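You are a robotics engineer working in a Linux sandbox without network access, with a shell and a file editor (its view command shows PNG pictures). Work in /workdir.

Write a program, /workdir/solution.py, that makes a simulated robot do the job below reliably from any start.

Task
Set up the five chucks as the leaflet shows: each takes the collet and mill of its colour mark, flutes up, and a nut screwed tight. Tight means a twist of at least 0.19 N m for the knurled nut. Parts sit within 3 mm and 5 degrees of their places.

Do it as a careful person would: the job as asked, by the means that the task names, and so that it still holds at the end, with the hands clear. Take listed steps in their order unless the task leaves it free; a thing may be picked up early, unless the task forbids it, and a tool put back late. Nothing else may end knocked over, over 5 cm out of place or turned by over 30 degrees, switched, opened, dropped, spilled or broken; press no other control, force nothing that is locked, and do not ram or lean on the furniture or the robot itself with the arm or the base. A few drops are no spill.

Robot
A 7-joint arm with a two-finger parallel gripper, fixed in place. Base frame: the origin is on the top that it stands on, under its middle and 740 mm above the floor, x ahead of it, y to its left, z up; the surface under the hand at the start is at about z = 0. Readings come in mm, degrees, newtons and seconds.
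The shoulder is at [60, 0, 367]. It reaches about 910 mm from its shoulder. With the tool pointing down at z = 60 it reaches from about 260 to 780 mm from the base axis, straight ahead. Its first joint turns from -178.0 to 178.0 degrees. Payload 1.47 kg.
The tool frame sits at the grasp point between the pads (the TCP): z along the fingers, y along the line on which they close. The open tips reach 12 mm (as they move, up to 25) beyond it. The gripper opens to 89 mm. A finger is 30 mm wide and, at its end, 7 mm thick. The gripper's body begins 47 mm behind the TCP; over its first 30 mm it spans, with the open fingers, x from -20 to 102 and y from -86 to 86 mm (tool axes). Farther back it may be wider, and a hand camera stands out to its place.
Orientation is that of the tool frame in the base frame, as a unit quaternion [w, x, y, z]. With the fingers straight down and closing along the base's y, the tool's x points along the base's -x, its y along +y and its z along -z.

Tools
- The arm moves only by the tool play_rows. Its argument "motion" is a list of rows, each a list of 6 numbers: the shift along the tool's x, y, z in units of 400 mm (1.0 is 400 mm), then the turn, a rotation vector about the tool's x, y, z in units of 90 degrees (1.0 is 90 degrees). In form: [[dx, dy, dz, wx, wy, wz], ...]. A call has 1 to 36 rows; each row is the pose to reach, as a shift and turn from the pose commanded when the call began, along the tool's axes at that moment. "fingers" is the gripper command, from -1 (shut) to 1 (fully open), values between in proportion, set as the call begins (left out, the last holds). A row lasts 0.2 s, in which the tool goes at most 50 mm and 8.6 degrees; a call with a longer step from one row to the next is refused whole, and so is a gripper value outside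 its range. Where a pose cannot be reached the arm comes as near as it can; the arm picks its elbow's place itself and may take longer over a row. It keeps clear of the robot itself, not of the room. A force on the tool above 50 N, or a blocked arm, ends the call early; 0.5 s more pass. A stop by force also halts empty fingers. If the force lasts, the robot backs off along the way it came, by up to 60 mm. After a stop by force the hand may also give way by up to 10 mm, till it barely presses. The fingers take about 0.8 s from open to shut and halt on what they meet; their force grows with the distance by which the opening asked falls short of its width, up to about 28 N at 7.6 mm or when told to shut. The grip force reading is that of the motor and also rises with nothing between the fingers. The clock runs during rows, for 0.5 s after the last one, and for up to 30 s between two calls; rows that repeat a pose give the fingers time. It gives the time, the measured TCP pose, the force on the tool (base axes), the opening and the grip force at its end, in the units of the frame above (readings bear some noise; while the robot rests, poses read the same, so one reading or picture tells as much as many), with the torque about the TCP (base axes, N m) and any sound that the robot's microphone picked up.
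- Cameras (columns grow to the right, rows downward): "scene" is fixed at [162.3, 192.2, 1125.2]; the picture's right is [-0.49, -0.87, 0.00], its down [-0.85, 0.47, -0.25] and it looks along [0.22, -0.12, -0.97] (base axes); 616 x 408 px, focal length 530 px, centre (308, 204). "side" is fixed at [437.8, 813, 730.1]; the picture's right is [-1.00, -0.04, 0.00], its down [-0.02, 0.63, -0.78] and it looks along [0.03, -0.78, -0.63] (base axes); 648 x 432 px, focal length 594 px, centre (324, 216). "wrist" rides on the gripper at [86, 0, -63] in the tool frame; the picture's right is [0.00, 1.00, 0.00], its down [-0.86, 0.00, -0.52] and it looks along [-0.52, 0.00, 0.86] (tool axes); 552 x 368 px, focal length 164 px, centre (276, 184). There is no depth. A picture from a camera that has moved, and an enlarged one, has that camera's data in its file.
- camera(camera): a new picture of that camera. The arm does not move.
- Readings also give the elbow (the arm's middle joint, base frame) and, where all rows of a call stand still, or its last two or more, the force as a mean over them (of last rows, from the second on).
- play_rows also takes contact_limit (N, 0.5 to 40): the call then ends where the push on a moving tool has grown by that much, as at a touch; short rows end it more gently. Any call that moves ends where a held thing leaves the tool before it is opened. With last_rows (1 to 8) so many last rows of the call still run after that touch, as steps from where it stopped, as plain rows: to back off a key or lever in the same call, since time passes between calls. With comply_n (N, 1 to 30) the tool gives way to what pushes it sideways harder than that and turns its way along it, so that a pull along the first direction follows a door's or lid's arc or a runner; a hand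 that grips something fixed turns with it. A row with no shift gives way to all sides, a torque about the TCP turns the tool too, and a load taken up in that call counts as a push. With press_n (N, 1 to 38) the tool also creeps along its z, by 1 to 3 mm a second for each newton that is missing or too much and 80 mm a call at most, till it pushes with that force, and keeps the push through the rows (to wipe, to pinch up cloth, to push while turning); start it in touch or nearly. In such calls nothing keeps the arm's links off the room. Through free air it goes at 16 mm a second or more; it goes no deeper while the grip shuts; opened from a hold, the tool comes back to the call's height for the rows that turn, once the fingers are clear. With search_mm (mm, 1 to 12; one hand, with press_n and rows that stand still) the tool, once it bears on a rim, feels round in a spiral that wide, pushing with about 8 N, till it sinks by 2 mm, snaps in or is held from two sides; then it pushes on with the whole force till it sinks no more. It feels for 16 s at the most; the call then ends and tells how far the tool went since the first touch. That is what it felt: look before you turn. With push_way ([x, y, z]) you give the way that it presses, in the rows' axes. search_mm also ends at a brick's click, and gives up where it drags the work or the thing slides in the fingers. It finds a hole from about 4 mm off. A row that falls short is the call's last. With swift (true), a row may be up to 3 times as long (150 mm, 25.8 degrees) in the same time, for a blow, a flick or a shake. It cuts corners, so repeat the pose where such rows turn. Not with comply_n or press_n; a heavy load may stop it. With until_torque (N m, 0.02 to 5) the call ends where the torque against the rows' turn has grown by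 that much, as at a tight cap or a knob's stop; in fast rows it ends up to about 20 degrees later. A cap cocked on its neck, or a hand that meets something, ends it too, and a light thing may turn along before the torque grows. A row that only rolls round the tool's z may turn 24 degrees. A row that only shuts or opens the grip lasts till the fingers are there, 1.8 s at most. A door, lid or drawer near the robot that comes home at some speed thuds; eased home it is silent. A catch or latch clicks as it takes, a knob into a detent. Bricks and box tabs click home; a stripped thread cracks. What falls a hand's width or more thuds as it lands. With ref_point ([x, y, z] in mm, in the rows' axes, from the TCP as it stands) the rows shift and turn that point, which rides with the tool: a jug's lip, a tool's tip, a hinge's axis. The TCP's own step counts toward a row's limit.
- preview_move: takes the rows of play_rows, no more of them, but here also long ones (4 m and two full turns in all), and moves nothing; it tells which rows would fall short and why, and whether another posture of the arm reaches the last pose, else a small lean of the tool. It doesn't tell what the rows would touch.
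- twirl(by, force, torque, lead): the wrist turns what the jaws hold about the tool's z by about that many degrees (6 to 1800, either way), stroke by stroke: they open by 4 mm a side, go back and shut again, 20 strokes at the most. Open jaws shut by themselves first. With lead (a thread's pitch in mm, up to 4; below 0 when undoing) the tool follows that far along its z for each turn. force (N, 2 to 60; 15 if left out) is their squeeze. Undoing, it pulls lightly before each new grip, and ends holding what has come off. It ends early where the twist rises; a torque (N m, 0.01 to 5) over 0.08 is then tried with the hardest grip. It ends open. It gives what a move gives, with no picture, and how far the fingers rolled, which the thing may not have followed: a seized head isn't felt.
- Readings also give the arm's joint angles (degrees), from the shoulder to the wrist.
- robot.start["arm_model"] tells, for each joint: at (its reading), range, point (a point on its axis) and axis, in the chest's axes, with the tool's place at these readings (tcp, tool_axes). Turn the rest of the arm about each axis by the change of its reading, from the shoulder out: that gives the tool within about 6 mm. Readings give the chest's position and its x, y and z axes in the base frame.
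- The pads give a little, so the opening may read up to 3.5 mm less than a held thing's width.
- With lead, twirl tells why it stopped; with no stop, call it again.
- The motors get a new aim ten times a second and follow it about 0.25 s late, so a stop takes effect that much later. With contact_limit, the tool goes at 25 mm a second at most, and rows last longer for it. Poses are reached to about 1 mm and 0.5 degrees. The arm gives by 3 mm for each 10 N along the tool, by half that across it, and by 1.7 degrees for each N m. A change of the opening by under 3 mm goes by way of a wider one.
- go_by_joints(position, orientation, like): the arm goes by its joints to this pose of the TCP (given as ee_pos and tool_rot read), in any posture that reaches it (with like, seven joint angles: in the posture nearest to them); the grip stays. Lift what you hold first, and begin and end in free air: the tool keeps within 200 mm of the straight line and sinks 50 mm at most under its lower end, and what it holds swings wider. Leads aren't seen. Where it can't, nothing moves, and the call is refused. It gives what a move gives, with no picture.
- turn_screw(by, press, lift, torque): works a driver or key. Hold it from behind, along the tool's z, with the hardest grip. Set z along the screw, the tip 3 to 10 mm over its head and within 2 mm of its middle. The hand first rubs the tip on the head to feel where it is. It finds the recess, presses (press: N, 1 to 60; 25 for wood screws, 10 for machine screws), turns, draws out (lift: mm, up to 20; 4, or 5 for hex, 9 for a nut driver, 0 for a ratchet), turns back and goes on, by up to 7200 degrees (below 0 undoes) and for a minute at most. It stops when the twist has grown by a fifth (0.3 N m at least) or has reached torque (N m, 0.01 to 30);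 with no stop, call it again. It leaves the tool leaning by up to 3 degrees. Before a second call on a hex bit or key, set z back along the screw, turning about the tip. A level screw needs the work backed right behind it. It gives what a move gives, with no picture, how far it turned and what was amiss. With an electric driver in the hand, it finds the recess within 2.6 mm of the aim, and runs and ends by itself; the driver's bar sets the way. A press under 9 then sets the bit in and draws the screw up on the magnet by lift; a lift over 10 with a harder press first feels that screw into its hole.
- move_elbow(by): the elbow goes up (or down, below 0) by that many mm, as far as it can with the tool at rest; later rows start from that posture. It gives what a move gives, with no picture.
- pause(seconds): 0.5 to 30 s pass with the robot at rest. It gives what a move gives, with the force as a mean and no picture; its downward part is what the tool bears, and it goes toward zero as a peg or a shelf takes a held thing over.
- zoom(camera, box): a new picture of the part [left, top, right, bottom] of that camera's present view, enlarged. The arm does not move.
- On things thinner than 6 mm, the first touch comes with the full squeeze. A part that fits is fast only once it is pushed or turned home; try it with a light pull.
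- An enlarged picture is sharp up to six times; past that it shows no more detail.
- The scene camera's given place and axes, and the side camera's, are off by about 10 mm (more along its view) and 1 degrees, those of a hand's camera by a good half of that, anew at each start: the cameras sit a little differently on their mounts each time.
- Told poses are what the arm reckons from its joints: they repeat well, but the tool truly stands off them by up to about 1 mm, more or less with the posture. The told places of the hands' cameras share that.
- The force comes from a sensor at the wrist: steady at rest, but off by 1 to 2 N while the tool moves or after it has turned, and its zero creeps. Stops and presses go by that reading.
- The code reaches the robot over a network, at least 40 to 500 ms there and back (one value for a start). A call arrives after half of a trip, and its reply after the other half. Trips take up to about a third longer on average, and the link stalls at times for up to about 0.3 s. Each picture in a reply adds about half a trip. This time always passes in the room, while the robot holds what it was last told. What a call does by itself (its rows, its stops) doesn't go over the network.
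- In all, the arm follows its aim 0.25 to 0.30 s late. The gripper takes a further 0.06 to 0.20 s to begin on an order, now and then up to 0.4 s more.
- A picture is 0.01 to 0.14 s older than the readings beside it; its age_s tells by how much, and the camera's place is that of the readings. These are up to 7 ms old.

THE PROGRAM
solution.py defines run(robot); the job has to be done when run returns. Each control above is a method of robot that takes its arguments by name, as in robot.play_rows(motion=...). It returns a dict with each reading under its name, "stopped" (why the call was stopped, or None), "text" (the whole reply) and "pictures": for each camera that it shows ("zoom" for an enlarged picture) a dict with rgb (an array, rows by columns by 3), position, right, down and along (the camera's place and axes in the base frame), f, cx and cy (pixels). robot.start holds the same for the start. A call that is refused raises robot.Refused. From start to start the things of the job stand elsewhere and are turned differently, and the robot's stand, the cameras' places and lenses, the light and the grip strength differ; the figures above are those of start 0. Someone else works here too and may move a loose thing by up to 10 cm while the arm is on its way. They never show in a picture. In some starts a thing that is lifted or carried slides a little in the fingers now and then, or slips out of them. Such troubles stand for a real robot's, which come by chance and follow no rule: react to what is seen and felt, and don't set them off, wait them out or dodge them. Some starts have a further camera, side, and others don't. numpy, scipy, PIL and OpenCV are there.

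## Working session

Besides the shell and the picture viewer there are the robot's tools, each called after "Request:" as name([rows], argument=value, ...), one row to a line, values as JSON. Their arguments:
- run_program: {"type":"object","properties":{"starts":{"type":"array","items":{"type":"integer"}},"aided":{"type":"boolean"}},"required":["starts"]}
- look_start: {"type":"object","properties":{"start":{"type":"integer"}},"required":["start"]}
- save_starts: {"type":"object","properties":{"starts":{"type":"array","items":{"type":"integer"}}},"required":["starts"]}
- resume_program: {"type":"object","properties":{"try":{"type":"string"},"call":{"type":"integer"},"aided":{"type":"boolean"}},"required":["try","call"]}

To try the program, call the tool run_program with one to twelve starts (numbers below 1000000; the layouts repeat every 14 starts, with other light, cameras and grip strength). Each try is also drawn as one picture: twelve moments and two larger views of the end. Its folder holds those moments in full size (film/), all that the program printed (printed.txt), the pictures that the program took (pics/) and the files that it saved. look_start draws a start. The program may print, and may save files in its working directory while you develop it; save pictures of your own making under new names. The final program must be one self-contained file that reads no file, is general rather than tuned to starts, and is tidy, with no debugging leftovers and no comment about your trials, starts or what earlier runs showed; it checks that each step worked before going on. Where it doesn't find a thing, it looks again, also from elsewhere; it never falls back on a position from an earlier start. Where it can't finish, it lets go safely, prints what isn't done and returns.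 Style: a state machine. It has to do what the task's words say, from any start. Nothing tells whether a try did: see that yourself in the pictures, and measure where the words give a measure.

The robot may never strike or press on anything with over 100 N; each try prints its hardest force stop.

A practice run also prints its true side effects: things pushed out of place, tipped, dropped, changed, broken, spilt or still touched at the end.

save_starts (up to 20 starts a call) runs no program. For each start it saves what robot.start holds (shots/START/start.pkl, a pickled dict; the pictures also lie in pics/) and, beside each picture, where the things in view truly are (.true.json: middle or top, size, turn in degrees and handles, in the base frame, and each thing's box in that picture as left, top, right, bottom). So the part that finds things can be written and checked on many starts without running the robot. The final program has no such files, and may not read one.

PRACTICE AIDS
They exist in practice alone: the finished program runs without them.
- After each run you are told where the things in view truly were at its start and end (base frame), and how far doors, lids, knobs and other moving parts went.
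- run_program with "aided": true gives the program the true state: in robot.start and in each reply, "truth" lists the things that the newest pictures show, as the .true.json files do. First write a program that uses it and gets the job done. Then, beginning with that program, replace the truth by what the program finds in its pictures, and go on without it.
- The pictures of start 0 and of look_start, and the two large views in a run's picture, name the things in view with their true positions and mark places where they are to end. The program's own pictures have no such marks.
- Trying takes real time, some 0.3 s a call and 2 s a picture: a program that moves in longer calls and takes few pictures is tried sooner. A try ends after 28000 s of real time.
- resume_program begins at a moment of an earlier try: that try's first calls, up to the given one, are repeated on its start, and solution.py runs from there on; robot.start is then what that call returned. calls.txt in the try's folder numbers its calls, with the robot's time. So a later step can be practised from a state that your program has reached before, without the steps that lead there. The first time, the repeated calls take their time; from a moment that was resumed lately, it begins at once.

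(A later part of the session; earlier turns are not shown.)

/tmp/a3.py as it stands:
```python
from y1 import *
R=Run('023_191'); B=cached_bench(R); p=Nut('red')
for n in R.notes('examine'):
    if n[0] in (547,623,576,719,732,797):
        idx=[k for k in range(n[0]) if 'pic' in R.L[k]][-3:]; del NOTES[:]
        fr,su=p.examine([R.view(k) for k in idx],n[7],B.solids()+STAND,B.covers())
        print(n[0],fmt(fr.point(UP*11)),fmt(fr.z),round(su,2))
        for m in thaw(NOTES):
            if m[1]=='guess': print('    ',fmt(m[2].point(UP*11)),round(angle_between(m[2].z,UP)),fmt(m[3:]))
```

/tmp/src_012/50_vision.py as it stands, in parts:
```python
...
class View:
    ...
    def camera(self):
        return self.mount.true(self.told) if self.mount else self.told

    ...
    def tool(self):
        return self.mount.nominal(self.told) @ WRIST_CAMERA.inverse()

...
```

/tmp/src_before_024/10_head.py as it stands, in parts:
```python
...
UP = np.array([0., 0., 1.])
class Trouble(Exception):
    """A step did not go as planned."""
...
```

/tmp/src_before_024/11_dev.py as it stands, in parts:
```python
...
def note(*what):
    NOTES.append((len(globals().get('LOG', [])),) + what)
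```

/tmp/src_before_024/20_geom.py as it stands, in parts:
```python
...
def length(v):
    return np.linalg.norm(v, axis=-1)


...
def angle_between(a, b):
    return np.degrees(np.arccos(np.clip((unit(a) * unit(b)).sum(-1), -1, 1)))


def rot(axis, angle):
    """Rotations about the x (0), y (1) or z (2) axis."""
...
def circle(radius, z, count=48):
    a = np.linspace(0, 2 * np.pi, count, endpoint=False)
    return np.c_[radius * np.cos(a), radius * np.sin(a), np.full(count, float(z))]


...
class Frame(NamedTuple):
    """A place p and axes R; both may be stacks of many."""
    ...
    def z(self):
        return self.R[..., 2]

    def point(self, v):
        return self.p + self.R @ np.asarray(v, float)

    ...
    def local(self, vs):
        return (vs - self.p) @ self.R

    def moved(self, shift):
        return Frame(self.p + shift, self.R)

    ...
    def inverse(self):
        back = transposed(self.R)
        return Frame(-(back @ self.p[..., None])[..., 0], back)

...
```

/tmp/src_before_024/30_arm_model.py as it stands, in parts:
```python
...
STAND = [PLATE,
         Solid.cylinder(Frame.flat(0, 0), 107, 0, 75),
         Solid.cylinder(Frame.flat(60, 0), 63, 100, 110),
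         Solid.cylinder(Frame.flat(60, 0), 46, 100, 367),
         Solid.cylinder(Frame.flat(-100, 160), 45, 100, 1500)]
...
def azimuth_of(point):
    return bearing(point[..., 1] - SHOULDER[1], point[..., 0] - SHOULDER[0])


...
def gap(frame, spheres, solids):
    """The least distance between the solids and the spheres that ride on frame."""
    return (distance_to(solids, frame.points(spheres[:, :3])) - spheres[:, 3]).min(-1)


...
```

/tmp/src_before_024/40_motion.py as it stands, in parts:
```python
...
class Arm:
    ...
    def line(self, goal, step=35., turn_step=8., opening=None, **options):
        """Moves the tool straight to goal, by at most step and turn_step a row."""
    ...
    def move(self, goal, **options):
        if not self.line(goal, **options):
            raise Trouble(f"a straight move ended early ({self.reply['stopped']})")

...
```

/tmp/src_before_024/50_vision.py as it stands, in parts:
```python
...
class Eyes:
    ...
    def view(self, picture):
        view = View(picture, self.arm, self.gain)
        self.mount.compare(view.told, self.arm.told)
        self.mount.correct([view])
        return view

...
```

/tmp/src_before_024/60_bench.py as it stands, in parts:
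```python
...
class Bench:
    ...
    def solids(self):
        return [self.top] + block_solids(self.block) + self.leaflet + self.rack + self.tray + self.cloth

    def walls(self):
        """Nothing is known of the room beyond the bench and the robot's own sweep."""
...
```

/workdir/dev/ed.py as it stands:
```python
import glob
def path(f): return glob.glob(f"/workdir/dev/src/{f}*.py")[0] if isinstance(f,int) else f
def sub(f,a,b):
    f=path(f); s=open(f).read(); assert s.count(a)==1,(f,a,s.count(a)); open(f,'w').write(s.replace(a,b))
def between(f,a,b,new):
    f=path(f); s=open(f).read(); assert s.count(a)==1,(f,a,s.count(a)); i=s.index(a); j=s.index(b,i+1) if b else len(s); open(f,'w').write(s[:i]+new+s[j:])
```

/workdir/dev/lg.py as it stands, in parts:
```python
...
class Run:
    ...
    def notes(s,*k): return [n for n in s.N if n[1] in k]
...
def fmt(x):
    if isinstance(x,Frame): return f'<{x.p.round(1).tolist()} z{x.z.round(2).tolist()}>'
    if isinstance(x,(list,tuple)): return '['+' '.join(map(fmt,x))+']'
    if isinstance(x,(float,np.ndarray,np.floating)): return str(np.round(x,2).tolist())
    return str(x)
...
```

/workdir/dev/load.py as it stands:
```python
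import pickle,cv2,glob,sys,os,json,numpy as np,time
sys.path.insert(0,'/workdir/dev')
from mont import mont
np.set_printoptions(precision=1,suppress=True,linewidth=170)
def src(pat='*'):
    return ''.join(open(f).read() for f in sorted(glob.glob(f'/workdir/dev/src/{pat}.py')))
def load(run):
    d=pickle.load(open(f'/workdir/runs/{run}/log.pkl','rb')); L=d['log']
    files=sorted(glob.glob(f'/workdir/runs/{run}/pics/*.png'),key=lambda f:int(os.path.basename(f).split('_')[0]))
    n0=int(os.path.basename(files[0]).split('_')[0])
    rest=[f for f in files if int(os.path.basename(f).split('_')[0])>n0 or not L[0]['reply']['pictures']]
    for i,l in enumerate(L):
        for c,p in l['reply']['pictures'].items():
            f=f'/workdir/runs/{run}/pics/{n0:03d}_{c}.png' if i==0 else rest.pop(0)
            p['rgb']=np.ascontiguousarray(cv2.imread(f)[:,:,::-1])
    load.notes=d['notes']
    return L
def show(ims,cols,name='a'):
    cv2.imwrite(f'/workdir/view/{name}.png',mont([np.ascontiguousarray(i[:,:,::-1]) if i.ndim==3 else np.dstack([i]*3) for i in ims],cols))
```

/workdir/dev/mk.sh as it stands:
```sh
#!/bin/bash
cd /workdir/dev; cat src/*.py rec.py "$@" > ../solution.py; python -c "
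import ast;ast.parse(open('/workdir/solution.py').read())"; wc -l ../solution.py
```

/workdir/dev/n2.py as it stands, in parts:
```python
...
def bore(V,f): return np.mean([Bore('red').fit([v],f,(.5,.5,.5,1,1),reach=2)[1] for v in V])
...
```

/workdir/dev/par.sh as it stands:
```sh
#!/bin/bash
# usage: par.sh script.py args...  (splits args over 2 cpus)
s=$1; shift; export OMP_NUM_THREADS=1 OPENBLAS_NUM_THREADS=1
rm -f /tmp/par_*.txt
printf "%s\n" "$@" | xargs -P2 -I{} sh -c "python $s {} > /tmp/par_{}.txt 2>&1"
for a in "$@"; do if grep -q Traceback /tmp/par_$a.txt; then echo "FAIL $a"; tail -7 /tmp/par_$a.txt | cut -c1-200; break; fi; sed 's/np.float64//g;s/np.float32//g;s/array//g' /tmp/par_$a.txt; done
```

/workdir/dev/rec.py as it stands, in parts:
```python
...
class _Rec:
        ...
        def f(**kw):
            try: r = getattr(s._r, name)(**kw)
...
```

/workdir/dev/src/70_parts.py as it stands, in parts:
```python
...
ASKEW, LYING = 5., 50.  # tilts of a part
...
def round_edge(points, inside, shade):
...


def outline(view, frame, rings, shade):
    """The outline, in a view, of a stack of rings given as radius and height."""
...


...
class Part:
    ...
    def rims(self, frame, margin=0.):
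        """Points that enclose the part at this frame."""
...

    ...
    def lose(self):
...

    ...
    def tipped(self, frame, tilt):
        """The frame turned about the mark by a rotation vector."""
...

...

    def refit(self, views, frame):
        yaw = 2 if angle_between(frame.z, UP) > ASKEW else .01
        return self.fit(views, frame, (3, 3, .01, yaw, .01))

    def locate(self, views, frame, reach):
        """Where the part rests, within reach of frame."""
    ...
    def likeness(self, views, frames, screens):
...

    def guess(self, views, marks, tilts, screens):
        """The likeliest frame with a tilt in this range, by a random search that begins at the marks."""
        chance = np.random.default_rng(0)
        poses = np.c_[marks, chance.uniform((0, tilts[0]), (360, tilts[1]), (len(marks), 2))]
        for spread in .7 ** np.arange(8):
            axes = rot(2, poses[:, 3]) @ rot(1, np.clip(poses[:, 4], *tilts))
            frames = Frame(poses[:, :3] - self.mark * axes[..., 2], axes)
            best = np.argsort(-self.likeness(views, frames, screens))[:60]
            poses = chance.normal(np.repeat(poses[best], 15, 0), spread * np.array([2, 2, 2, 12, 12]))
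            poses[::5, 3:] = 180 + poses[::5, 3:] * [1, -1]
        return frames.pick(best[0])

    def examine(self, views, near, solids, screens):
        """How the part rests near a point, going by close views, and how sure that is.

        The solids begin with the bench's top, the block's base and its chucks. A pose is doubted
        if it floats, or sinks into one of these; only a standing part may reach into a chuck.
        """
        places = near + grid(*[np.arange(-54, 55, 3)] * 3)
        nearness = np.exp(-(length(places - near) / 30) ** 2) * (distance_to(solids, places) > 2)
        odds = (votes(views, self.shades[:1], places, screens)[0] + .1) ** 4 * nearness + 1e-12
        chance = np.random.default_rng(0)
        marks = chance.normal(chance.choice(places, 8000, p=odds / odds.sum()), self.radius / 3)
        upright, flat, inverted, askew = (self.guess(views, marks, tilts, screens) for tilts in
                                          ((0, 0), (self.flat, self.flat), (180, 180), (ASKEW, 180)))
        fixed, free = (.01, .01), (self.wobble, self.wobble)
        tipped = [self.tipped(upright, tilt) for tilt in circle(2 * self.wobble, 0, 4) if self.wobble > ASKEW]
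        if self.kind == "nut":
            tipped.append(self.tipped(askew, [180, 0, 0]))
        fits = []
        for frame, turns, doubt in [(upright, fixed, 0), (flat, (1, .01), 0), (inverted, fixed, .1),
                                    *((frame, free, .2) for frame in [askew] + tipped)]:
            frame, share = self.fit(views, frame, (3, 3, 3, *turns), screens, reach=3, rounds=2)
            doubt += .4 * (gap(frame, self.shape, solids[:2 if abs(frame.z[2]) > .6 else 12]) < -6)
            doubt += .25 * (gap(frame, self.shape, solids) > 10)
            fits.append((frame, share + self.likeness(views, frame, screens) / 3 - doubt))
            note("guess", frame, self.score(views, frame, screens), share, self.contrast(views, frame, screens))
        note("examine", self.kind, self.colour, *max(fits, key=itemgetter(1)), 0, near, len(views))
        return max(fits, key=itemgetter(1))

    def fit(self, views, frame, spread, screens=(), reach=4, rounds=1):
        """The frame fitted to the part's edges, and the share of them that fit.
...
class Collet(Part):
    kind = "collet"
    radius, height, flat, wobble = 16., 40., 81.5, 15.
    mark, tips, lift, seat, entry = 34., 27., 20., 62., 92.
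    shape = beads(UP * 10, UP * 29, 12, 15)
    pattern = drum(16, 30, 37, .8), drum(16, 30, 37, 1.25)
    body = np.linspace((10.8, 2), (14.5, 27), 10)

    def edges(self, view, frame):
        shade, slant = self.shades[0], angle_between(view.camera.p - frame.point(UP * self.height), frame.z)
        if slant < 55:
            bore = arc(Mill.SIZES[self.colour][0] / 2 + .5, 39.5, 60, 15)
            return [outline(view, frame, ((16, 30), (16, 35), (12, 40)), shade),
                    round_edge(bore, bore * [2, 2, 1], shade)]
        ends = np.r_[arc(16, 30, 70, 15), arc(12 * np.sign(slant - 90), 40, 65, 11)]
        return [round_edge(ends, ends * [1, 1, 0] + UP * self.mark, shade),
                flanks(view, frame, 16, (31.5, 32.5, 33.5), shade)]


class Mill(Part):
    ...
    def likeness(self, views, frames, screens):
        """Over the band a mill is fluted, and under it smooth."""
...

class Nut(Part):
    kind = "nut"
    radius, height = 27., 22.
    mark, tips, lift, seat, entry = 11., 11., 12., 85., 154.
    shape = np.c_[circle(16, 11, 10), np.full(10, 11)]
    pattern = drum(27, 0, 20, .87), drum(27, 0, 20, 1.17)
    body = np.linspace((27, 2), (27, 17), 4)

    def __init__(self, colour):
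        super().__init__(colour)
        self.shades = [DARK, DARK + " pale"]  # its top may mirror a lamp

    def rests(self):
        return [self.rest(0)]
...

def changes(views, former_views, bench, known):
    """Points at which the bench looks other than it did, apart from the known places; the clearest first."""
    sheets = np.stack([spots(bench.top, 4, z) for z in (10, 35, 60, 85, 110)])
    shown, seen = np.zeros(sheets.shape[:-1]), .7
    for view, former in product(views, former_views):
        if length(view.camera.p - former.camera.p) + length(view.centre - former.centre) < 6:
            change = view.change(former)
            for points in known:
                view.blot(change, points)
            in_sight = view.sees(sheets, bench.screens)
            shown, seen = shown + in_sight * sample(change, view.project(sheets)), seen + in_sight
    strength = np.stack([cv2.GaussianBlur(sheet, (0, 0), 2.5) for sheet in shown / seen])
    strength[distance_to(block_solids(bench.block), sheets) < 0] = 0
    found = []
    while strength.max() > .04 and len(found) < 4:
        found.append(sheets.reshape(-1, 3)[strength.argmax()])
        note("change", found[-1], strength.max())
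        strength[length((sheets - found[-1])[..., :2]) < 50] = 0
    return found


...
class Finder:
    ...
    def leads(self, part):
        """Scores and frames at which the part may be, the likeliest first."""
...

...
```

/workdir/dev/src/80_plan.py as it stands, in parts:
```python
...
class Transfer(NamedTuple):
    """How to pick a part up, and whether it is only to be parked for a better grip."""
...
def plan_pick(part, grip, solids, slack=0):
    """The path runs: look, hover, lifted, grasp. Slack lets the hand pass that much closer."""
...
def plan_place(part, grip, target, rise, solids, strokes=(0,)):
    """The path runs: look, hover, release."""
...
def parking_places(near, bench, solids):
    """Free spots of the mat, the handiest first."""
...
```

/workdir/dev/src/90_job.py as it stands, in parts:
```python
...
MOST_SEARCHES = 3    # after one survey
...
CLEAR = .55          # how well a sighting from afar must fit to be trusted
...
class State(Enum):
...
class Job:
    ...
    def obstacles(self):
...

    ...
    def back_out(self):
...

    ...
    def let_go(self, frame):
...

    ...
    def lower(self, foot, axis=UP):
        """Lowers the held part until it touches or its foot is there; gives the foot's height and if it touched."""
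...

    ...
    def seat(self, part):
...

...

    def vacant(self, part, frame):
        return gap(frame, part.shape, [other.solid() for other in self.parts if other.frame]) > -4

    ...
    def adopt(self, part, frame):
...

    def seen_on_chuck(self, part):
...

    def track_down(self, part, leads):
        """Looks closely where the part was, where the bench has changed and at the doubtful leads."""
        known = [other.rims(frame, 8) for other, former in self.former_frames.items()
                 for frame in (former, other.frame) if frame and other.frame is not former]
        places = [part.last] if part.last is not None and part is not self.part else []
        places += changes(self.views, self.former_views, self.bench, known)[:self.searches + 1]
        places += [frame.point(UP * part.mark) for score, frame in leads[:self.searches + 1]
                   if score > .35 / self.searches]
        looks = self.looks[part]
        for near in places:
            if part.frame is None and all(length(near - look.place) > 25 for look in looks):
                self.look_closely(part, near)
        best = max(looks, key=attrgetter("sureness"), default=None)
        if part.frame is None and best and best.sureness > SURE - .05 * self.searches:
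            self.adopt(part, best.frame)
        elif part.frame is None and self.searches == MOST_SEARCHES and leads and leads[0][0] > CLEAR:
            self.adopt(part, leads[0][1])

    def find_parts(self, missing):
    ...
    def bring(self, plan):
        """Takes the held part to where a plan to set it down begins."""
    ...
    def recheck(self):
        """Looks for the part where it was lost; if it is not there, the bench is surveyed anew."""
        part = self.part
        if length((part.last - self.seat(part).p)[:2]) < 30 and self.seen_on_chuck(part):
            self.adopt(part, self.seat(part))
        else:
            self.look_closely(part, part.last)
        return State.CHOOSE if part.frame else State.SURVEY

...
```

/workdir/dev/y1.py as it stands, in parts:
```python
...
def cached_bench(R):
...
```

```bash
cd /workdir/dev; cat > /tmp/e5.py <<'EOF'
from ed import *
between(70,'''        tipped = [self.tipped(upright, tilt) for''','''            note("guess"''','''        fits = []
        for frame, turns, doubt in [(upright, fixed, 0), (flat, (1, .01), 0), (inverted, fixed, .1),
                                    *((frame, free, .2) for frame in self.leanings(upright, askew))]:
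            frame, share = self.fit(views, frame, (3, 3, 3, *turns), screens, reach=3, rounds=2)
            doubt += .4 * (gap(frame, self.shape, solids[:2 if abs(frame.z[2]) > .6 else 12]) < -6)
            doubt += .25 * (gap(frame, self.shape, solids) > 10)
            fits.append((frame, share + self.evidence(views, frame, screens) - doubt))
''')
sub(70,'''    def guess(self, views, marks, tilts, screens):''','''    def evidence(self, views, frame, screens):
        """What speaks for a frame besides the fit of the edges."""
        return self.likeness(views, frame, screens) / 3

    def leanings(self, upright, askew):
        """The frames to try for a part that leans on something, given the best upright and leaning guesses."""
        return [askew]

    def guess(self, views, marks, tilts, screens):''')
sub(70,'''    body = np.linspace((10.8, 2), (14.5, 27), 10)
''','''    body = np.linspace((10.8, 2), (14.5, 27), 10)

    def leanings(self, upright, askew):
        return [askew] + [self.tipped(upright, tilt) for tilt in circle(2 * self.wobble, 0, 4)]
''')
sub(70,'''class Nut(Part):''','''class Bores(Part):
    """The openings of a nut on their own, which tell which way up it is."""
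    radius, mark = 27., 11.

    def edges(self, view, frame):
        """From below, the hole in the nut's top shows only through its wide bore."""
        eye, points = frame.local(view.camera.p), circle(13.2, 22, 32)
        if eye[2] < 0:
            lip = circle(13.2, 17, 32)
            points = np.r_[lip[length(lip + (eye - lip) * 17 / (17 - eye[2])) < 21], circle(22.4, 0, 32)]
        return [round_edge(points, points * UP, "any")]

    def share(self, views, frame):
        return np.mean([self.fit([view], frame, (.5, .5, .5, 1, 1), reach=2)[1] for view in views])


class Nut(Part):''')
sub(70,'''  # its top may mirror a lamp
''','''  # its top may mirror a lamp
        self.bores = Bores(colour)
''')
between(70,'''    def refit(self, views, frame):
        """A nut may rest askew''','''def changes(''','''    def evidence(self, views, frame, screens):
        return super().evidence(views, frame, screens) + self.bores.share(views, frame) - .45

    def leanings(self, upright, askew):
        return [askew, self.tipped(askew, [180, 0, 0])]

    def refit(self, views, frame):
        """A nut may rest askew, with one side on a peg or an edge, or the other way up."""
        level = super().refit(views, frame)
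        tilted, flipped = (self.fit(views, self.tipped(level[0], [flip, 0, 0]), (3, 3, 3, 5, 5)) for flip in (0, 180))
        best = tilted if angle_between(tilted[0].z, UP) > ASKEW and tilted[1] > level[1] else level
        return flipped if self.bores.share(views, flipped[0]) > self.bores.share(views, best[0]) + .2 else best

    def edges(self, view, frame):
        rings = (26.2, 0), (27, 2), (27, 19), (24, 22)
        return [outline(view, frame, rings, "darker")] + self.bores.edges(view, frame)


''')
sub(90,'''    def vacant(self, part, frame):''','''    def lost_over_chuck(self, part):
        return part.last is not None and length((part.last - self.seat(part).p)[:2]) < 30

    def vacant(self, part, frame):''')
sub(90,'''        if length((part.last - self.seat(part).p)[:2]) < 30 and self.seen_on_chuck(part):''','''        if self.lost_over_chuck(part) and self.seen_on_chuck(part):''')
sub(90,'''        elif part.frame is None and self.searches == MOST_SEARCHES and leads and leads[0][0] > CLEAR:
            self.adopt(part, leads[0][1])
''','''        elif part.frame is None and self.searches == MOST_SEARCHES:
            if leads and leads[0][0] > CLEAR:
                self.adopt(part, leads[0][1])
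            elif part.kind == "nut" and self.lost_over_chuck(part):  # the fingers will tell whether it is there
                self.adopt(part, self.seat(part))
''')
EOF
./py /tmp/e5.py; ./py /tmp/a3.py | grep -v '^ '
cat > n4.py <<'EOF'
# locate of nuts, new against logged
from y1 import *
s=sys.argv[1]; R=Run(s); D=pickle.load(open(f'/tmp/nut_{s}.pkl','rb')); p=Nut('red'); out=[]
for d in [d for d in D if d['how']=='locate']:
    V=[R.view(k) for k in d['idx']]; f=Frame(*d['fr'])
    try: g=p.locate(V,f,15); out.append('%d:%.1f/%d'%(d['t']['tilt'],length(g.point(UP*11)-f.point(UP*11)),angle_between(g.z,f.z)))
    except Trouble: out.append('%d:lost'%d['t']['tilt'])
print(s,*out)
EOF
./par.sh n4.py 023_191 023_183 023_180 023_181 021_172 020_154 020_162 014_135 017_141 020_156 021_170 022_176 022_175 022_174 018_148
```

```text
547 [558.5, 76.11, 11.23] [-0.0, -0.0, -1.0] 0.89
576 [272.77, -227.57, 16.75] [-0.31, -0.29, 0.9] 0.2
623 [271.83, -225.49, 16.72] [-0.18, -0.19, -0.96] 0.8
719 [558.48, 75.99, 10.92] [-0.0, -0.0, -1.0] 0.86
732 [272.03, -225.5, 16.52] [-0.19, -0.18, -0.97] 0.77
797 [271.86, -225.55, 16.53] [-0.19, -0.19, -0.96] 0.77
023_191 0:0.0/0 0:0.1/0 0:0.5/0 180:0.1/0 0:0.1/0 164:0.2/0 0:0.1/0 0:0.0/0 180:lost 180:lost 164:1.9/176 164:2.0/164
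023_183 0:0.1/0 24:2.7/0 0:0.0/0 11:0.5/0 0:0.1/0 0:0.1/0 0:0.2/0 0:0.1/0 18:1.9/10 18:1.5/1 18:1.0/1 0:0.0/0
023_180 0:0.2/0 0:0.2/0 0:0.5/0 0:0.2/0 0:0.4/0 0:0.2/0
023_181 14:2.5/1 14:0.1/0 0:0.1/0 0:0.1/0 0:0.1/0 0:0.2/0 0:0.5/0 0:0.6/0 6:0.3/0 0:0.1/0
021_172 0:0.5/0 12:1.1/1 12:0.0/0 0:0.2/0 0:0.3/0 0:0.3/0 7:1.9/0 0:0.1/0 0:0.3/0 7:2.0/0 6:1.7/1 6:1.8/0 6:1.1/0 0:lost
020_154 0:0.4/0 0:0.2/0 0:0.4/0 16:1.4/0 0:0.2/0 0:0.3/0 0:0.2/0 0:0.4/0 90:1.8/177 90:2.7/175 90:1.2/0 90:2.0/0
020_162 0:0.3/0 0:0.4/0 12:0.0/0 12:0.1/0 11:0.3/1 11:0.1/0 11:1.4/0 11:1.5/0 0:0.2/0 0:0.3/0 7:0.7/0 0:0.4/0
014_135 0:0.1/0 0:0.2/0 0:0.1/0 0:0.3/0 0:0.1/0 0:0.3/0 0:0.9/0 0:0.2/0 0:0.3/0 0:0.4/0
017_141 0:0.0/0 0:0.2/0 0:0.2/0 11:2.3/0 11:2.4/1 0:0.0/0 0:0.2/0 0:0.8/0 7:1.7/0 0:0.1/0
020_156 11:0.2/1 11:0.2/0 0:0.2/0 0:0.2/0 0:0.3/0 0:0.2/0 0:0.4/0 9:1.3/0 0:0.2/0
021_170 11:0.0/0 11:0.5/0 0:0.4/0 0:0.5/0 0:0.3/0 0:0.3/0 0:0.1/0
022_176 0:0.2/0 0:0.3/0 12:0.9/0 12:0.9/1 0:0.2/0 11:0.9/0 11:0.1/0 0:0.3/0 11:1.6/0 11:1.4/0 0:0.3/0
022_175 0:0.2/0 16:0.2/1 16:0.0/0 0:0.0/0 0:0.2/0 0:0.3/0 0:0.0/0 0:0.2/0
022_174 0:0.2/0 14:0.1/0 14:1.0/0 0:0.2/0 0:0.5/0 0:0.3/0 0:0.3/0
018_148 0:0.2/0 0:0.3/0 12:0.4/0 12:3.9/16 0:0.3/0 11:0.1/0 11:0.1/0 0:0.3/0 11:1.4/0 11:1.2/0 0:0.2/0
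```

```bash
cd /workdir/dev; cat > /tmp/a6.py <<'EOF'
from y1 import *
p=Nut('red')
for s,k in (('018_148',3),('021_172',13),('023_183',8),('020_154',8),('020_154',9)):
    R=Run(s); d=[d for d in pickle.load(open(f'/tmp/nut_{s}.pkl','rb')) if d['how']=='locate'][k]
    V=[R.view(k) for k in d['idx']]; f=Frame(*d['fr'])
    print(s,d['i'],d['t']['centre'],d['t']['tilt'],[fmt(n[4:]) for n in R.notes('locate') if n[0]==d['i']])
    for f0 in (f,Frame(f.point(UP*11)-UP*11)):
        g,sh=p.refit(V,f0); print('    ',fmt(g),round(sh,2),round(p.bores.share(V,g),2))
EOF
./py /tmp/a6.py
```

```text
018_148 385 [410.0, -615.0, 16.0] 12 ['[<[403.2, -615.6, -0.1] z[0.0, 0.06, 1.0]> 0.98 0.48]']
     <[403.3, -615.2, 2.4] z[0.28, 0.03, 0.96]> 0.47 0.72
     <[402.9, -615.1, 1.7] z[0.28, 0.02, 0.96]> 0.53 0.66
021_172 1018 [256.0, -250.0, 19.0] 0 ['[<[254.8, -243.7, 0.0] z[0.0, -0.0, 1.0]> 0.73 0.29]']
     <[254.7, -243.7, 0.0] z[0.0, -0.0, 1.0]> 0.31 0.34
     <[254.7, -243.7, 0.0] z[0.0, -0.0, 1.0]> 0.31 0.38
023_183 922 [273.0, -233.0, 18.0] 18 ['[<[273.1, -235.4, 10.3] z[0.04, 0.16, 0.99]> 0.96 0.4]']
     <[271.0, -235.8, 8.8] z[0.21, 0.22, 0.95]> 0.78 0.78
     <[271.0, -235.8, 8.8] z[0.21, 0.22, 0.95]> 0.78 0.78
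020_154 1123 [341.0, -293.0, 27.0] 90 ['[<[342.0, -282.8, 26.8] z[-0.12, -0.99, -0.04]> 1.0 0.62]']
     <[338.7, -303.4, 27.6] z[0.14, 0.99, 0.01]> 0.69 0.54
     <[340.7, -291.8, 17.8] z[0.03, 0.16, 0.99]> 0.28 0.31
020_154 1140 [311.0, -369.0, 27.0] 90 ['[<[315.9, -375.5, 26.5] z[-0.61, 0.79, -0.05]> 0.41 0.38]']
     <[304.1, -359.5, 27.6] z[0.58, -0.82, -0.01]> 0.67 0.66
     <[311.6, -369.7, 16.0] z[-0.13, 0.12, 0.98]> 0.31 0.19
```

```bash
cd /workdir/dev; cat hook2.py; cat rec.py; sed -n '560,580p' ../runs/023_start191/calls.txt | cut -c1-120; ./py lg.py 023_191 700 712 | cut -c1-170
```

```text
# ---- development only: a resumed try begins with the collets set
_Job = Job
class Job(_Job):
    def map(self):
        state = super().map()
        for part in self.parts[:5]:
            part.frame, part.done = self.seat(part), True
        return state
    def choose(self):
        if self.parts[5].done: return State.RETIRE
        state = super().choose()
        if state is State.APPROACH and self.parts[5].frame and self.parts[5].failures < 9: self.part = self.parts[5]
        return state if self.parts[5].failures < 9 else State.RETIRE


# ---- development only: recorder
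import pickle as _pickle, time as _time, traceback as _tb
_run = run
LOG = []
class _Rec:
    def __init__(s, robot):
        s._r = robot; s.start = robot.start; s.Refused = robot.Refused
        s._add('start', {}, robot.start)
    def _add(s, name, kw, r):
        d = {k: v for k, v in r.items() if k != 'pictures'}
        d['pictures'] = {c: {k: v for k, v in p.items() if k != 'rgb'} for c, p in r.get('pictures', {}).items()}
        d['text'] = '\n'.join(l for l in d.get('text', '').split('\n') if not l.startswith('truth'))
        LOG.append(dict(name=name, kw=kw, reply=d, wall=_time.time(), cpu=_time.process_time(), mb=__import__('resource').getrusage(0).ru_maxrss // 1024,
                        stack=[f.name for f in _tb.extract_stack()[-9:-2]]))
    def __getattr__(s, name):
        def f(**kw):
            try: r = getattr(s._r, name)(**kw)
            except s._r.Refused as e:
                s._add(name, kw, dict(refused=str(e))); raise
            s._add(name, kw, r); return r
        return f
def _plain(x):
    if isinstance(x, Frame): return dict(F=(x.p, x.R))
    if isinstance(x, (tuple, list)): return [_plain(y) for y in x]
    return x
def run(robot):
    np.set_printoptions(precision=1, suppress=True, linewidth=170)
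    try: _run(_Rec(robot))
    finally:
        _pickle.dump(dict(log=LOG, notes=_plain(NOTES)), open('log.pkl', 'wb'))
        print('calls', len(LOG), 'wall', round(LOG[-1]['wall'] - LOG[0]['wall']), 'cpu', round(LOG[-1]['cpu'] - LOG[0]['cpu']), 'MB', LOG[-1]['mb'])
560 955.5 s go_by_joints
561 956.7 s play_rows
562 957.8 s pause
563 958.9 s pause
564 960.5 s play_rows
565 961.7 s pause
566 963.1 s play_rows
567 966.2 s go_by_joints
568 966.3 s zoom
569 968.5 s go_by_joints
570 968.6 s zoom
571 970.7 s go_by_joints
572 970.8 s zoom
573 977.3 s go_by_joints
574 978.5 s play_rows
575 978.6 s camera
576 978.8 s zoom
577 978.9 s zoom
578 980.6 s go_by_joints
579 980.7 s camera
580 980.8 s zoom
700 play_rows {'m': (1, [0.0, 0.0, 0.0, 0.0, 0.0, 3.0])} ->  [233.0, -85.3, 113.2] F [-0.6, 0.4, 0.0] o 52.1 [-132.  -42.   87.  166. -108.  -45.  -24.]
701 play_rows {'m': (1, [0.0, 0.0, 0.0, 0.0, 0.0, 3.0])} ->  [233.0, -85.3, 113.2] F [-0.3, 0.3, 0.0] o 52.1 [-132.  -42.   87.  166. -108.  -45.  -21.]
702 play_rows {'m': (1, [0.0, 0.0, 0.0, 0.0, 0.0, 3.0])} ->  [233.0, -85.1, 113.2] F [-0.9, 0.5, 0.2] o 52.5 [-132.  -43.   87.  166. -107.  -45.  -19.]
703 play_rows {'fingers': 0.4414414414414416, 'm': (1, [0.0, 0.0, 0.0, 0.0, 0.0, 0.0])} ->  [233.2, -85.2, 113.1] F [0.0, 0.5, 0.2] o 64.0 [-132.  -43.   87.  166. -107. 
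  # ['state', 'VERIFY', 'nut of the white chuck']
704 play_rows {'m': (4, [0.1, 0.1, -70.0, 0.0, 0.0, 0.0])} ->  [232.5, -85.5, 183.0] F [-0.2, 0.3, 0.3] o 64.0 [-120.  -52.   68.  162. -122.  -60.   -7.]
  # ['state', 'CHOOSE', 'nut of the white chuck']
  # ['state', 'APPROACH', 'nut of the red chuck']
705 play_rows {'fingers': 0.4864864864864866, 'm': (1, [0.0, 0.0, 0.0, 0.0, 0.0, 0.0])} ->  [232.7, -85.6, 182.8] F [-0.1, 0.2, 0.1] o 65.9 [-120.  -52.   68.  162. -122.
706 go_by_joints {'like': [-125.8, -49.2, 53.3, 158.6, -126.2, -47.4, 1.4]} ->  [210.5, -206.5, 228.0] F [0.1, 0.2, 0.2] o 65.9 [-124.  -47.   53.  158. -128.  -46.    4.
707 go_by_joints {'like': [-78.9, -15.0, 44.4, 129.1, -72.1, -1.5, 17.1]} ->  [574.8, -246.9, 461.8] F [-0.5, 0.9, -0.1] o 65.9 [-78. -15.  44. 129. -72.  -1.  17.]
708 go_by_joints {'like': [-32.0, 19.1, 35.4, 99.6, -18.1, 44.5, 32.8]} ->  [692.9, -13.6, 351.8] F [-0.1, 0.7, 0.2] o 65.9 [-30.  19.  33. 100. -17.  44.  32.]
709 go_by_joints {'like': [6.2, 44.8, 1.0, 88.9, 2.1, 65.9, 6.5]} ->  [589.6, 73.1, 100.8] F [0.2, 0.3, 0.4] o 65.9 [ 6. 45.  1. 89.  2. 66.  6.]
710 zoom {'box': [214, 127, 337, 209]} -> 
  # ['trouble', 'APPROACH', 'the nut of the red chuck is not where it was', True]
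  # ['state', 'RECOVER', 'nut of the red chuck']
711 pause {'seconds': 0.5} ->  [589.7, 72.9, 100.9] F [0.2, 0.4, 0.2] o 65.9 [ 6. 45.  1. 89.  2. 66.  6.]
```

```bash
cd /workdir/dev; sed -n '696,708p' ../runs/023_start191/calls.txt | cut -c1-120; cat > hook2.py <<'EOF'


# ---- development only: a resumed try begins with some parts set
_Job = Job
class Job(_Job):
    first = True
    def map(self):
        state = super().map()
        for part in self.parts * self.first:
            if not (part.kind == 'nut' and part.colour in ('red', 'blue')):
                part.turned = 1080 * (part.kind == 'nut')
                part.frame, part.done = self.seat(part), True
        self.first = False
        return state
EOF
./mk.sh hook2.py
```

```text
696 1208.1 s play_rows
697 1208.9 s play_rows
698 1209.9 s play_rows
699 1211.3 s play_rows
700 1213.8 s play_rows
701 1217.0 s go_by_joints
702 1218.9 s go_by_joints
703 1221.6 s go_by_joints
704 1223.3 s go_by_joints
705 1223.4 s zoom
706 1225.0 s pause
707 1227.1 s play_rows
708 1229.2 s go_by_joints
2531 ../solution.py
```

Request:
resume_program(try="023_start191", call=702, aided=true)

```text
start 191: the program crashed; ended at 1217 s after 0 calls; force stops 0; side effects: none; picture: runs/024_start191/film.png
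truly, at the start (base frame, mm): chuck setting block middle [351.0, 28.0, 46.0], turned -136.0 degrees; red-topped collet middle [538.0, 44.0, 20.0], turned 82.0 degrees; red-banded mill middle [589.0, 302.0, 47.0], turned -135.0 degrees; yellow-topped collet middle [473.0, 327.0, 20.0], turned 86.0 degrees; yellow-banded mill middle [747.0, 144.0, 41.0], turned -135.0 degrees; green-topped collet middle [474.0, -21.0, 20.0], turned -48.0 degrees; green-banded mill middle [668.0, 223.0, 51.0], turned -135.0 degrees; blue-topped collet middle [770.0, 13.0, 20.0], turned 59.0 degrees; blue-banded mill middle [629.0, 262.0, 43.0], turned -135.0 degrees; white-topped collet middle [761.0, 225.0, 20.0], turned -23.0 degrees; white-banded mill middle [708.0, 183.0, 48.0], turned -135.0 degrees; knurled nut middle [138.0, -152.0, 19.0], turned -135.0 degrees; knurled nut middle [73.0, -395.0, 11.0], turned 41.0 degrees; knurled nut middle [198.0, -212.0, 19.0], turned -135.0 degrees; knurled nut middle [332.0, -158.0, 11.0], turned -117.0 degrees; knurled nut middle [329.0, -371.0, 11.0], turned -58.0 degrees
truly, at the end (base frame, mm): chuck setting block middle [351.0, 28.0, 46.0], turned -136.0 degrees; red-topped collet middle [469.0, 143.0, 82.0], turned 102.0 degrees; red-banded mill middle [469.0, 143.0, 104.0], turned -111.0 degrees; yellow-topped collet middle [410.0, 85.0, 82.0], turned -47.0 degrees; yellow-banded mill middle [410.0, 85.0, 98.0], turned -112.0 degrees; green-topped collet middle [351.0, 29.0, 82.0], turned -5.0 degrees; green-banded mill middle [351.0, 29.0, 108.0], turned -135.0 degrees; blue-topped collet middle [292.0, -28.0, 82.0], turned 127.0 degrees; blue-banded mill middle [292.0, -28.0, 100.0], turned -143.0 degrees; white-topped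 collet middle [232.0, -86.0, 82.0], turned -167.0 degrees; white-banded mill middle [707.0, 313.0, 8.0], turned 167.0 degrees; knurled nut middle [233.0, -86.0, 91.0], turned 151.0 degrees; knurled nut middle [351.0, 28.0, 91.0], turned -144.0 degrees; knurled nut middle [223.0, -226.0, 22.0], turned 76.0 degrees; knurled nut middle [529.0, 92.0, 26.0], turned -145.0 degrees; knurled nut middle [409.0, 85.0, 92.0], turned 121.0 degrees
calls 1 wall 0 cpu 0 MB 92
Traceback (most recent call last):
  File "solution.py", line 2514, in run
    try: _run(_Rec(robot))
         ~~~~^^^^^^^^^^^^^
  File "solution.py", line 2484, in run
    Job(robot).run()
    ~~~^^^^^^^
  File "solution.py", line 1954, in __init__
    self.eyes = Eyes(self.arm)
                ~~~~^^^^^^^^^^
  File "solution.py", line 681, in __init__
    self.lens = self.view(arm.robot.start["pictures"]["wrist"])
                          ~~~~~~~~~~~~~~~~~~~~~~~~~~~^^^^^^^^^
KeyError: 'wrist'
```

```bash
cd /workdir/dev; cat > /tmp/a7.py <<'EOF'
from lg import *
R=Run('023_191')
print([t['centre'] for l in R.L for t in l['reply'].get('truth',[]) if t['name'].startswith('white-b')][-1])
EOF
./py /tmp/a7.py; cat > hook4.py <<'EOF'


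# ---- development only: turns the nuts over first
_Job = Job
class Job(_Job):
    flipped = set()
    def choose(self):
        for part in self.parts[:10]: part.done = True
        return super().choose()
    def approach(self):
        global plan_transfer
        part, real = self.part, plan_transfer
        self.flipping = part not in self.flipped
        if self.flipping:
            def fake(part, bench, solids):
                for lean in (-52, -45, -38):
                    pick = plan_pick(part, part.grip(lean), solids)
                    if pick.path: return Transfer(pick, 66, True)
                self.flipping = False; self.flipped.add(part)
                return real(part, bench, solids)
            plan_transfer = fake
        try: return super().approach()
        finally: plan_transfer = real
    def park(self):
        if not self.flipping: return super().park()
        part, grip, solids = self.part, self.held.inverse(), self.obstacles()
        self.flipped.add(part); self.flipping = False
        for tilt, place, up, yaw in product((140, 128), parking_places(self.arm.tool.p, self.bench, solids), (32, 50, 70), (0, 45, -45, 90, -90)):
            target = Frame(place + UP * up, rot(2, azimuth_of(place) + yaw + 180) @ rot(1, tilt)) @ Frame(-UP * 11)
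            plan = plan_place(part, grip, target, 50, solids)
            if plan.path: break
        note('flipping', tilt, up, yaw, plan)
        if not plan.path: return super().park()
        self.bring(plan)
        self.way_out = [plan.path[1]]
        self.arm.move(plan.path[1]); self.arm.line(plan.path[2], contact_limit=4)
        self.let_go(target); self.arm.grip(80); self.back_out()
        part.lose()
        raise Trouble("turned over on purpose")
EOF
./mk.sh hook4.py; cat > /tmp/a8.py <<'EOF'
from y1 import *
R=Run('023_191'); B=cached_bench(R); p=Nut('red'); p.frame=Frame(np.array([328.,-371,0])); sol=B.solids()+STAND+B.walls()
for lean in (-52,52):
  g=p.grip(lean); print(lean,plan_pick(p,g,sol).cost)
  for tilt,place,up,yaw in product((140,128),list(parking_places(p.frame.p,B,sol))[:3],(32,50,70),(0,45,-45,90,-90)):
    t=Frame(place+UP*up,rot(2,azimuth_of(place)+yaw+180)@rot(1,tilt))@Frame(-UP*11); pl=plan_place(p,g,t,50,sol)
    if pl.path: print(tilt,place,up,yaw,pl.cost); break
EOF
./py /tmp/a8.py
```

```text
[233.0, -85.0, 105.0]
2556 ../solution.py
-52 inf
140 [ 326.6 -378.9    0. ] 70 45 21.009581079690456
52 5.798443266154783
```

```bash
cd /workdir/dev; sed -i 's/for lean in (-52, -45, -38):/for lean in (-38, -30, 52):/; s/product((140, 128), parking_places(self.arm.tool.p, self.bench, solids), (32, 50, 70), (0, 45, -45, 90, -90))/product((150, 135), list(parking_places(self.arm.tool.p, self.bench, solids))[:3], (70, 100, 130, 160), (0, 45, -45, 90, -90))/' hook4.py; ./mk.sh hook4.py; sed -i 's/for lean in (-52,52)/for lean in (-38,-30,52)/; s/(140,128)/(150,135)/; s/(32,50,70)/(70,100,130,160)/' /tmp/a8.py; ./py /tmp/a8.py
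```

```text
2556 ../solution.py
-38 2.0837364692278664
150 [ 326.6 -378.9    0. ] 160 45 22.164261190860874
-30 1.429787132682606
135 [ 326.6 -378.9    0. ] 130 45 18.652119113580486
52 5.798443266154783
150 [ 326.6 -378.9    0. ] 160 0 3.478721323498867
```

```bash
cd /workdir/dev; cat > hook4.py <<'EOF'


# ---- development only: turns the nuts over first
_Job = Job
class Job(_Job):
    stage = defaultdict(int)
    def choose(self):
        for part in self.parts[:10] + self.parts[13:]: part.done = True
        return super().choose()
    def approach(self):
        global plan_transfer
        part, real = self.part, plan_transfer
        if self.stage[part] < 2:
            def fake(part, bench, solids):
                self.stage[part] = int(part.tilt() > 50)
                for lean in ((45, 38, 52), (135, -135, 142, -142, 128, -128))[self.stage[part]]:
                    pick = plan_pick(part, part.grip(lean), solids)
                    if pick.path: return Transfer(pick, 66, True)
                self.stage[part] = 2
                return real(part, bench, solids)
            plan_transfer = fake
        try: return super().approach()
        finally: plan_transfer = real
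    def park(self):
        part, grip, solids = self.part, self.held.inverse(), self.obstacles()
        if self.stage[part] > 1: return super().park()
        self.stage[part] += 1
        tilt, up = ((90, 42), (180, 16))[self.stage[part] - 1]
        for place, yaw in product(list(parking_places(self.arm.tool.p, self.bench, solids))[:5], (0, 45, -45, 90, -90)):
            target = Frame(place + UP * up, rot(2, azimuth_of(place) + yaw + 180) @ rot(1, tilt)) @ Frame(-UP * 11)
            plan = plan_place(part, grip, target, 50, solids)
            if plan.path: break
        note('flipping', tilt, up, yaw, plan)
        if not plan.path: return super().park()
        self.bring(plan)
        rest = plan.path[-1] @ self.held
        rest = rest.moved(-UP * part.rims(rest)[:, 2].min())
        self.way_out = [plan.path[1]]
        self.arm.move(plan.path[1]); self.lower(rest.p - UP * 8, rest.z)
        self.let_go(self.arm.tool @ self.held); self.back_out()
        if tilt == 90: return State.APPROACH
        part.lose()
        raise Trouble("turned over on purpose")
EOF
./mk.sh hook4.py
```

```text
2560 ../solution.py
```

Request:
run_program(starts=[191,192], aided=true)

```text
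start 191: the program ran to its end; ended at 768 s after 402 calls; force stops 0; side effects: none; picture: runs/025_start191/film.png
truly, at the start (base frame, mm): chuck setting block middle [351.0, 28.0, 46.0], turned -136.0 degrees; red-topped collet middle [538.0, 44.0, 20.0], turned 82.0 degrees; red-banded mill middle [589.0, 302.0, 47.0], turned -135.0 degrees; yellow-topped collet middle [473.0, 327.0, 20.0], turned 86.0 degrees; yellow-banded mill middle [747.0, 144.0, 41.0], turned -135.0 degrees; green-topped collet middle [474.0, -21.0, 20.0], turned -48.0 degrees; green-banded mill middle [668.0, 223.0, 51.0], turned -135.0 degrees; blue-topped collet middle [770.0, 13.0, 20.0], turned 59.0 degrees; blue-banded mill middle [629.0, 262.0, 43.0], turned -135.0 degrees; white-topped collet middle [761.0, 225.0, 20.0], turned -23.0 degrees; white-banded mill middle [708.0, 183.0, 48.0], turned -135.0 degrees; knurled nut middle [138.0, -152.0, 19.0], turned -135.0 degrees; knurled nut middle [73.0, -395.0, 11.0], turned 41.0 degrees; knurled nut middle [198.0, -212.0, 19.0], turned -135.0 degrees; knurled nut middle [332.0, -158.0, 11.0], turned -117.0 degrees; knurled nut middle [329.0, -371.0, 11.0], turned -58.0 degrees
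truly, at the end (base frame, mm): chuck setting block middle [351.0, 28.0, 46.0], turned -136.0 degrees; red-topped collet middle [538.0, 44.0, 20.0], turned 82.0 degrees; red-banded mill middle [589.0, 302.0, 47.0], turned -135.0 degrees; yellow-topped collet middle [473.0, 327.0, 20.0], turned 86.0 degrees; yellow-banded mill middle [747.0, 144.0, 41.0], turned -135.0 degrees; green-topped collet middle [474.0, -21.0, 20.0], turned -48.0 degrees; green-banded mill middle [668.0, 223.0, 51.0], turned -135.0 degrees; blue-topped collet middle [770.0, 13.0, 20.0], turned 59.0 degrees; blue-banded mill middle [629.0, 262.0, 43.0], turned -135.0 degrees; white-topped collet middle [761.0, 225.0, 20.0], turned -23.0 degrees; white-banded mill middle [708.0, 183.0, 48.0], turned -135.0 degrees; knurled nut middle [138.0, -152.0, 19.0], turned -135.0 degrees; knurled nut middle [351.0, 28.0, 92.0], turned -123.0 degrees; knurled nut middle [198.0, -212.0, 19.0], turned -135.0 degrees; knurled nut middle [409.0, 85.0, 92.0], turned -152.0 degrees; knurled nut middle [468.0, 142.0, 92.0], turned -45.0 degrees
approach: the nut of the red chuck is not where it was
approach: the nut of the red chuck rests otherwise than was thought
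approach: the nut of the green chuck rests otherwise than was thought
approach: the nut of the yellow chuck rests otherwise than was thought
calls 403 wall 951 cpu 152 MB 215

start 192: the program ran to its end; ended at 634 s after 324 calls; force stops 0; side effects: none; picture: runs/025_start192/film.png
truly, at the start (base frame, mm): chuck setting block middle [344.0, 36.0, 46.0], turned -122.0 degrees; red-topped collet middle [770.0, 8.0, 20.0], turned -67.0 degrees; red-banded mill middle [589.0, 302.0, 47.0], turned -135.0 degrees; yellow-topped collet middle [532.0, 245.0, 25.0], turned -135.0 degrees; yellow-banded mill middle [747.0, 144.0, 41.0], turned -135.0 degrees; green-topped collet middle [572.0, 206.0, 25.0], turned -135.0 degrees; green-banded mill middle [668.0, 223.0, 51.0], turned -135.0 degrees; blue-topped collet middle [790.0, 234.0, 20.0], turned 143.0 degrees; blue-banded mill middle [629.0, 262.0, 43.0], turned -135.0 degrees; white-topped collet middle [507.0, 314.0, 20.0], turned -11.0 degrees; white-banded mill middle [708.0, 183.0, 48.0], turned -135.0 degrees; knurled nut middle [110.0, -167.0, 19.0], turned -130.0 degrees; knurled nut middle [92.0, -255.0, 19.0], turned -130.0 degrees; knurled nut middle [198.0, -287.0, 19.0], turned 31.0 degrees; knurled nut middle [132.0, -408.0, 11.0], turned -17.0 degrees; knurled nut middle [302.0, -386.0, 11.0], turned 58.0 degrees
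truly, at the end (base frame, mm): chuck setting block middle [344.0, 36.0, 46.0], turned -122.0 degrees; red-topped collet middle [770.0, 8.0, 20.0], turned -67.0 degrees; red-banded mill middle [589.0, 302.0, 47.0], turned -135.0 degrees; yellow-topped collet middle [532.0, 245.0, 25.0], turned -135.0 degrees; yellow-banded mill middle [747.0, 144.0, 41.0], turned -135.0 degrees; green-topped collet middle [572.0, 206.0, 25.0], turned -135.0 degrees; green-banded mill middle [668.0, 223.0, 51.0], turned -135.0 degrees; blue-topped collet middle [790.0, 234.0, 20.0], turned 143.0 degrees; blue-banded mill middle [629.0, 262.0, 43.0], turned -135.0 degrees; white-topped collet middle [507.0, 314.0, 20.0], turned -11.0 degrees; white-banded mill middle [708.0, 183.0, 48.0], turned -135.0 degrees; knurled nut middle [110.0, -166.0, 19.0], turned -129.0 degrees; knurled nut middle [92.0, -255.0, 19.0], turned -129.0 degrees; knurled nut middle [344.0, 36.0, 92.0], turned -121.0 degrees; knurled nut middle [387.0, 106.0, 92.0], turned -72.0 degrees; knurled nut middle [430.0, 176.0, 92.0], turned 166.0 degrees
approach: the nut of the red chuck is not where it was
calls 325 wall 799 cpu 106 MB 213
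```

```bash
cd /workdir/dev; cat > t1.py <<'EOF'
# compact trace of a run: t1.py RUN [filter]
from lg import *
R=Run(sys.argv[1]); flt=sys.argv[2] if len(sys.argv)>2 else ''; cur=''; lastopt=None
for n in R.N:
    if n[1]=='state': cur=n[3]
    if flt not in cur: continue
    if n[1]=='option': lastopt=n
    if n[1]=='plan': print(n[0],'plan',cur[:22],fmt(lastopt[2:]) if n[2] else None)
    if n[1]=='flipping': print(n[0],fmt(n[1:5]),bool(n[5][1]))
    if n[1]=='trouble': print(n[0],'  TROUBLE',n[2],n[3][:70])
    if n[1] in('examine','locate'):
        k=max(k for k in range(n[0]) if 'pic' in R.L[k]); p=dict(collet=Collet,mill=Mill,nut=Nut)[n[2]](n[3]); c=n[4].point(UP*p.height/2)
        t=min((t for t in R.L[k]['reply'].get('truth',[]) if n[2] in t['name']),key=lambda t:length(c-t['centre']),default=None)
        print(n[0],'  ',n[1],n[2],n[3],c.round().tolist(),round(angle_between(n[4].z,UP)),fmt(n[5:7]),t and (t['centre'],t['tilt']))
    if n[1] in ('foot','tight'): print(n[0],'  ',fmt(n[1:]))
EOF
./py t1.py 025_191; ./py t1.py 025_192
```

```text
Traceback (most recent call last):
  File "/workdir/dev/t1.py", line 8, in <module>
    if n[1]=='plan': print(n[0],'plan',cur[:22],fmt(lastopt[2:]) if n[2] else None)
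                                                    ~~~~~~~^^^^
TypeError: 'NoneType' object is not subscriptable
Traceback (most recent call last):
  File "/workdir/dev/t1.py", line 8, in <module>
    if n[1]=='plan': print(n[0],'plan',cur[:22],fmt(lastopt[2:]) if n[2] else None)
                                                    ~~~~~~~^^^^
TypeError: 'NoneType' object is not subscriptable
```

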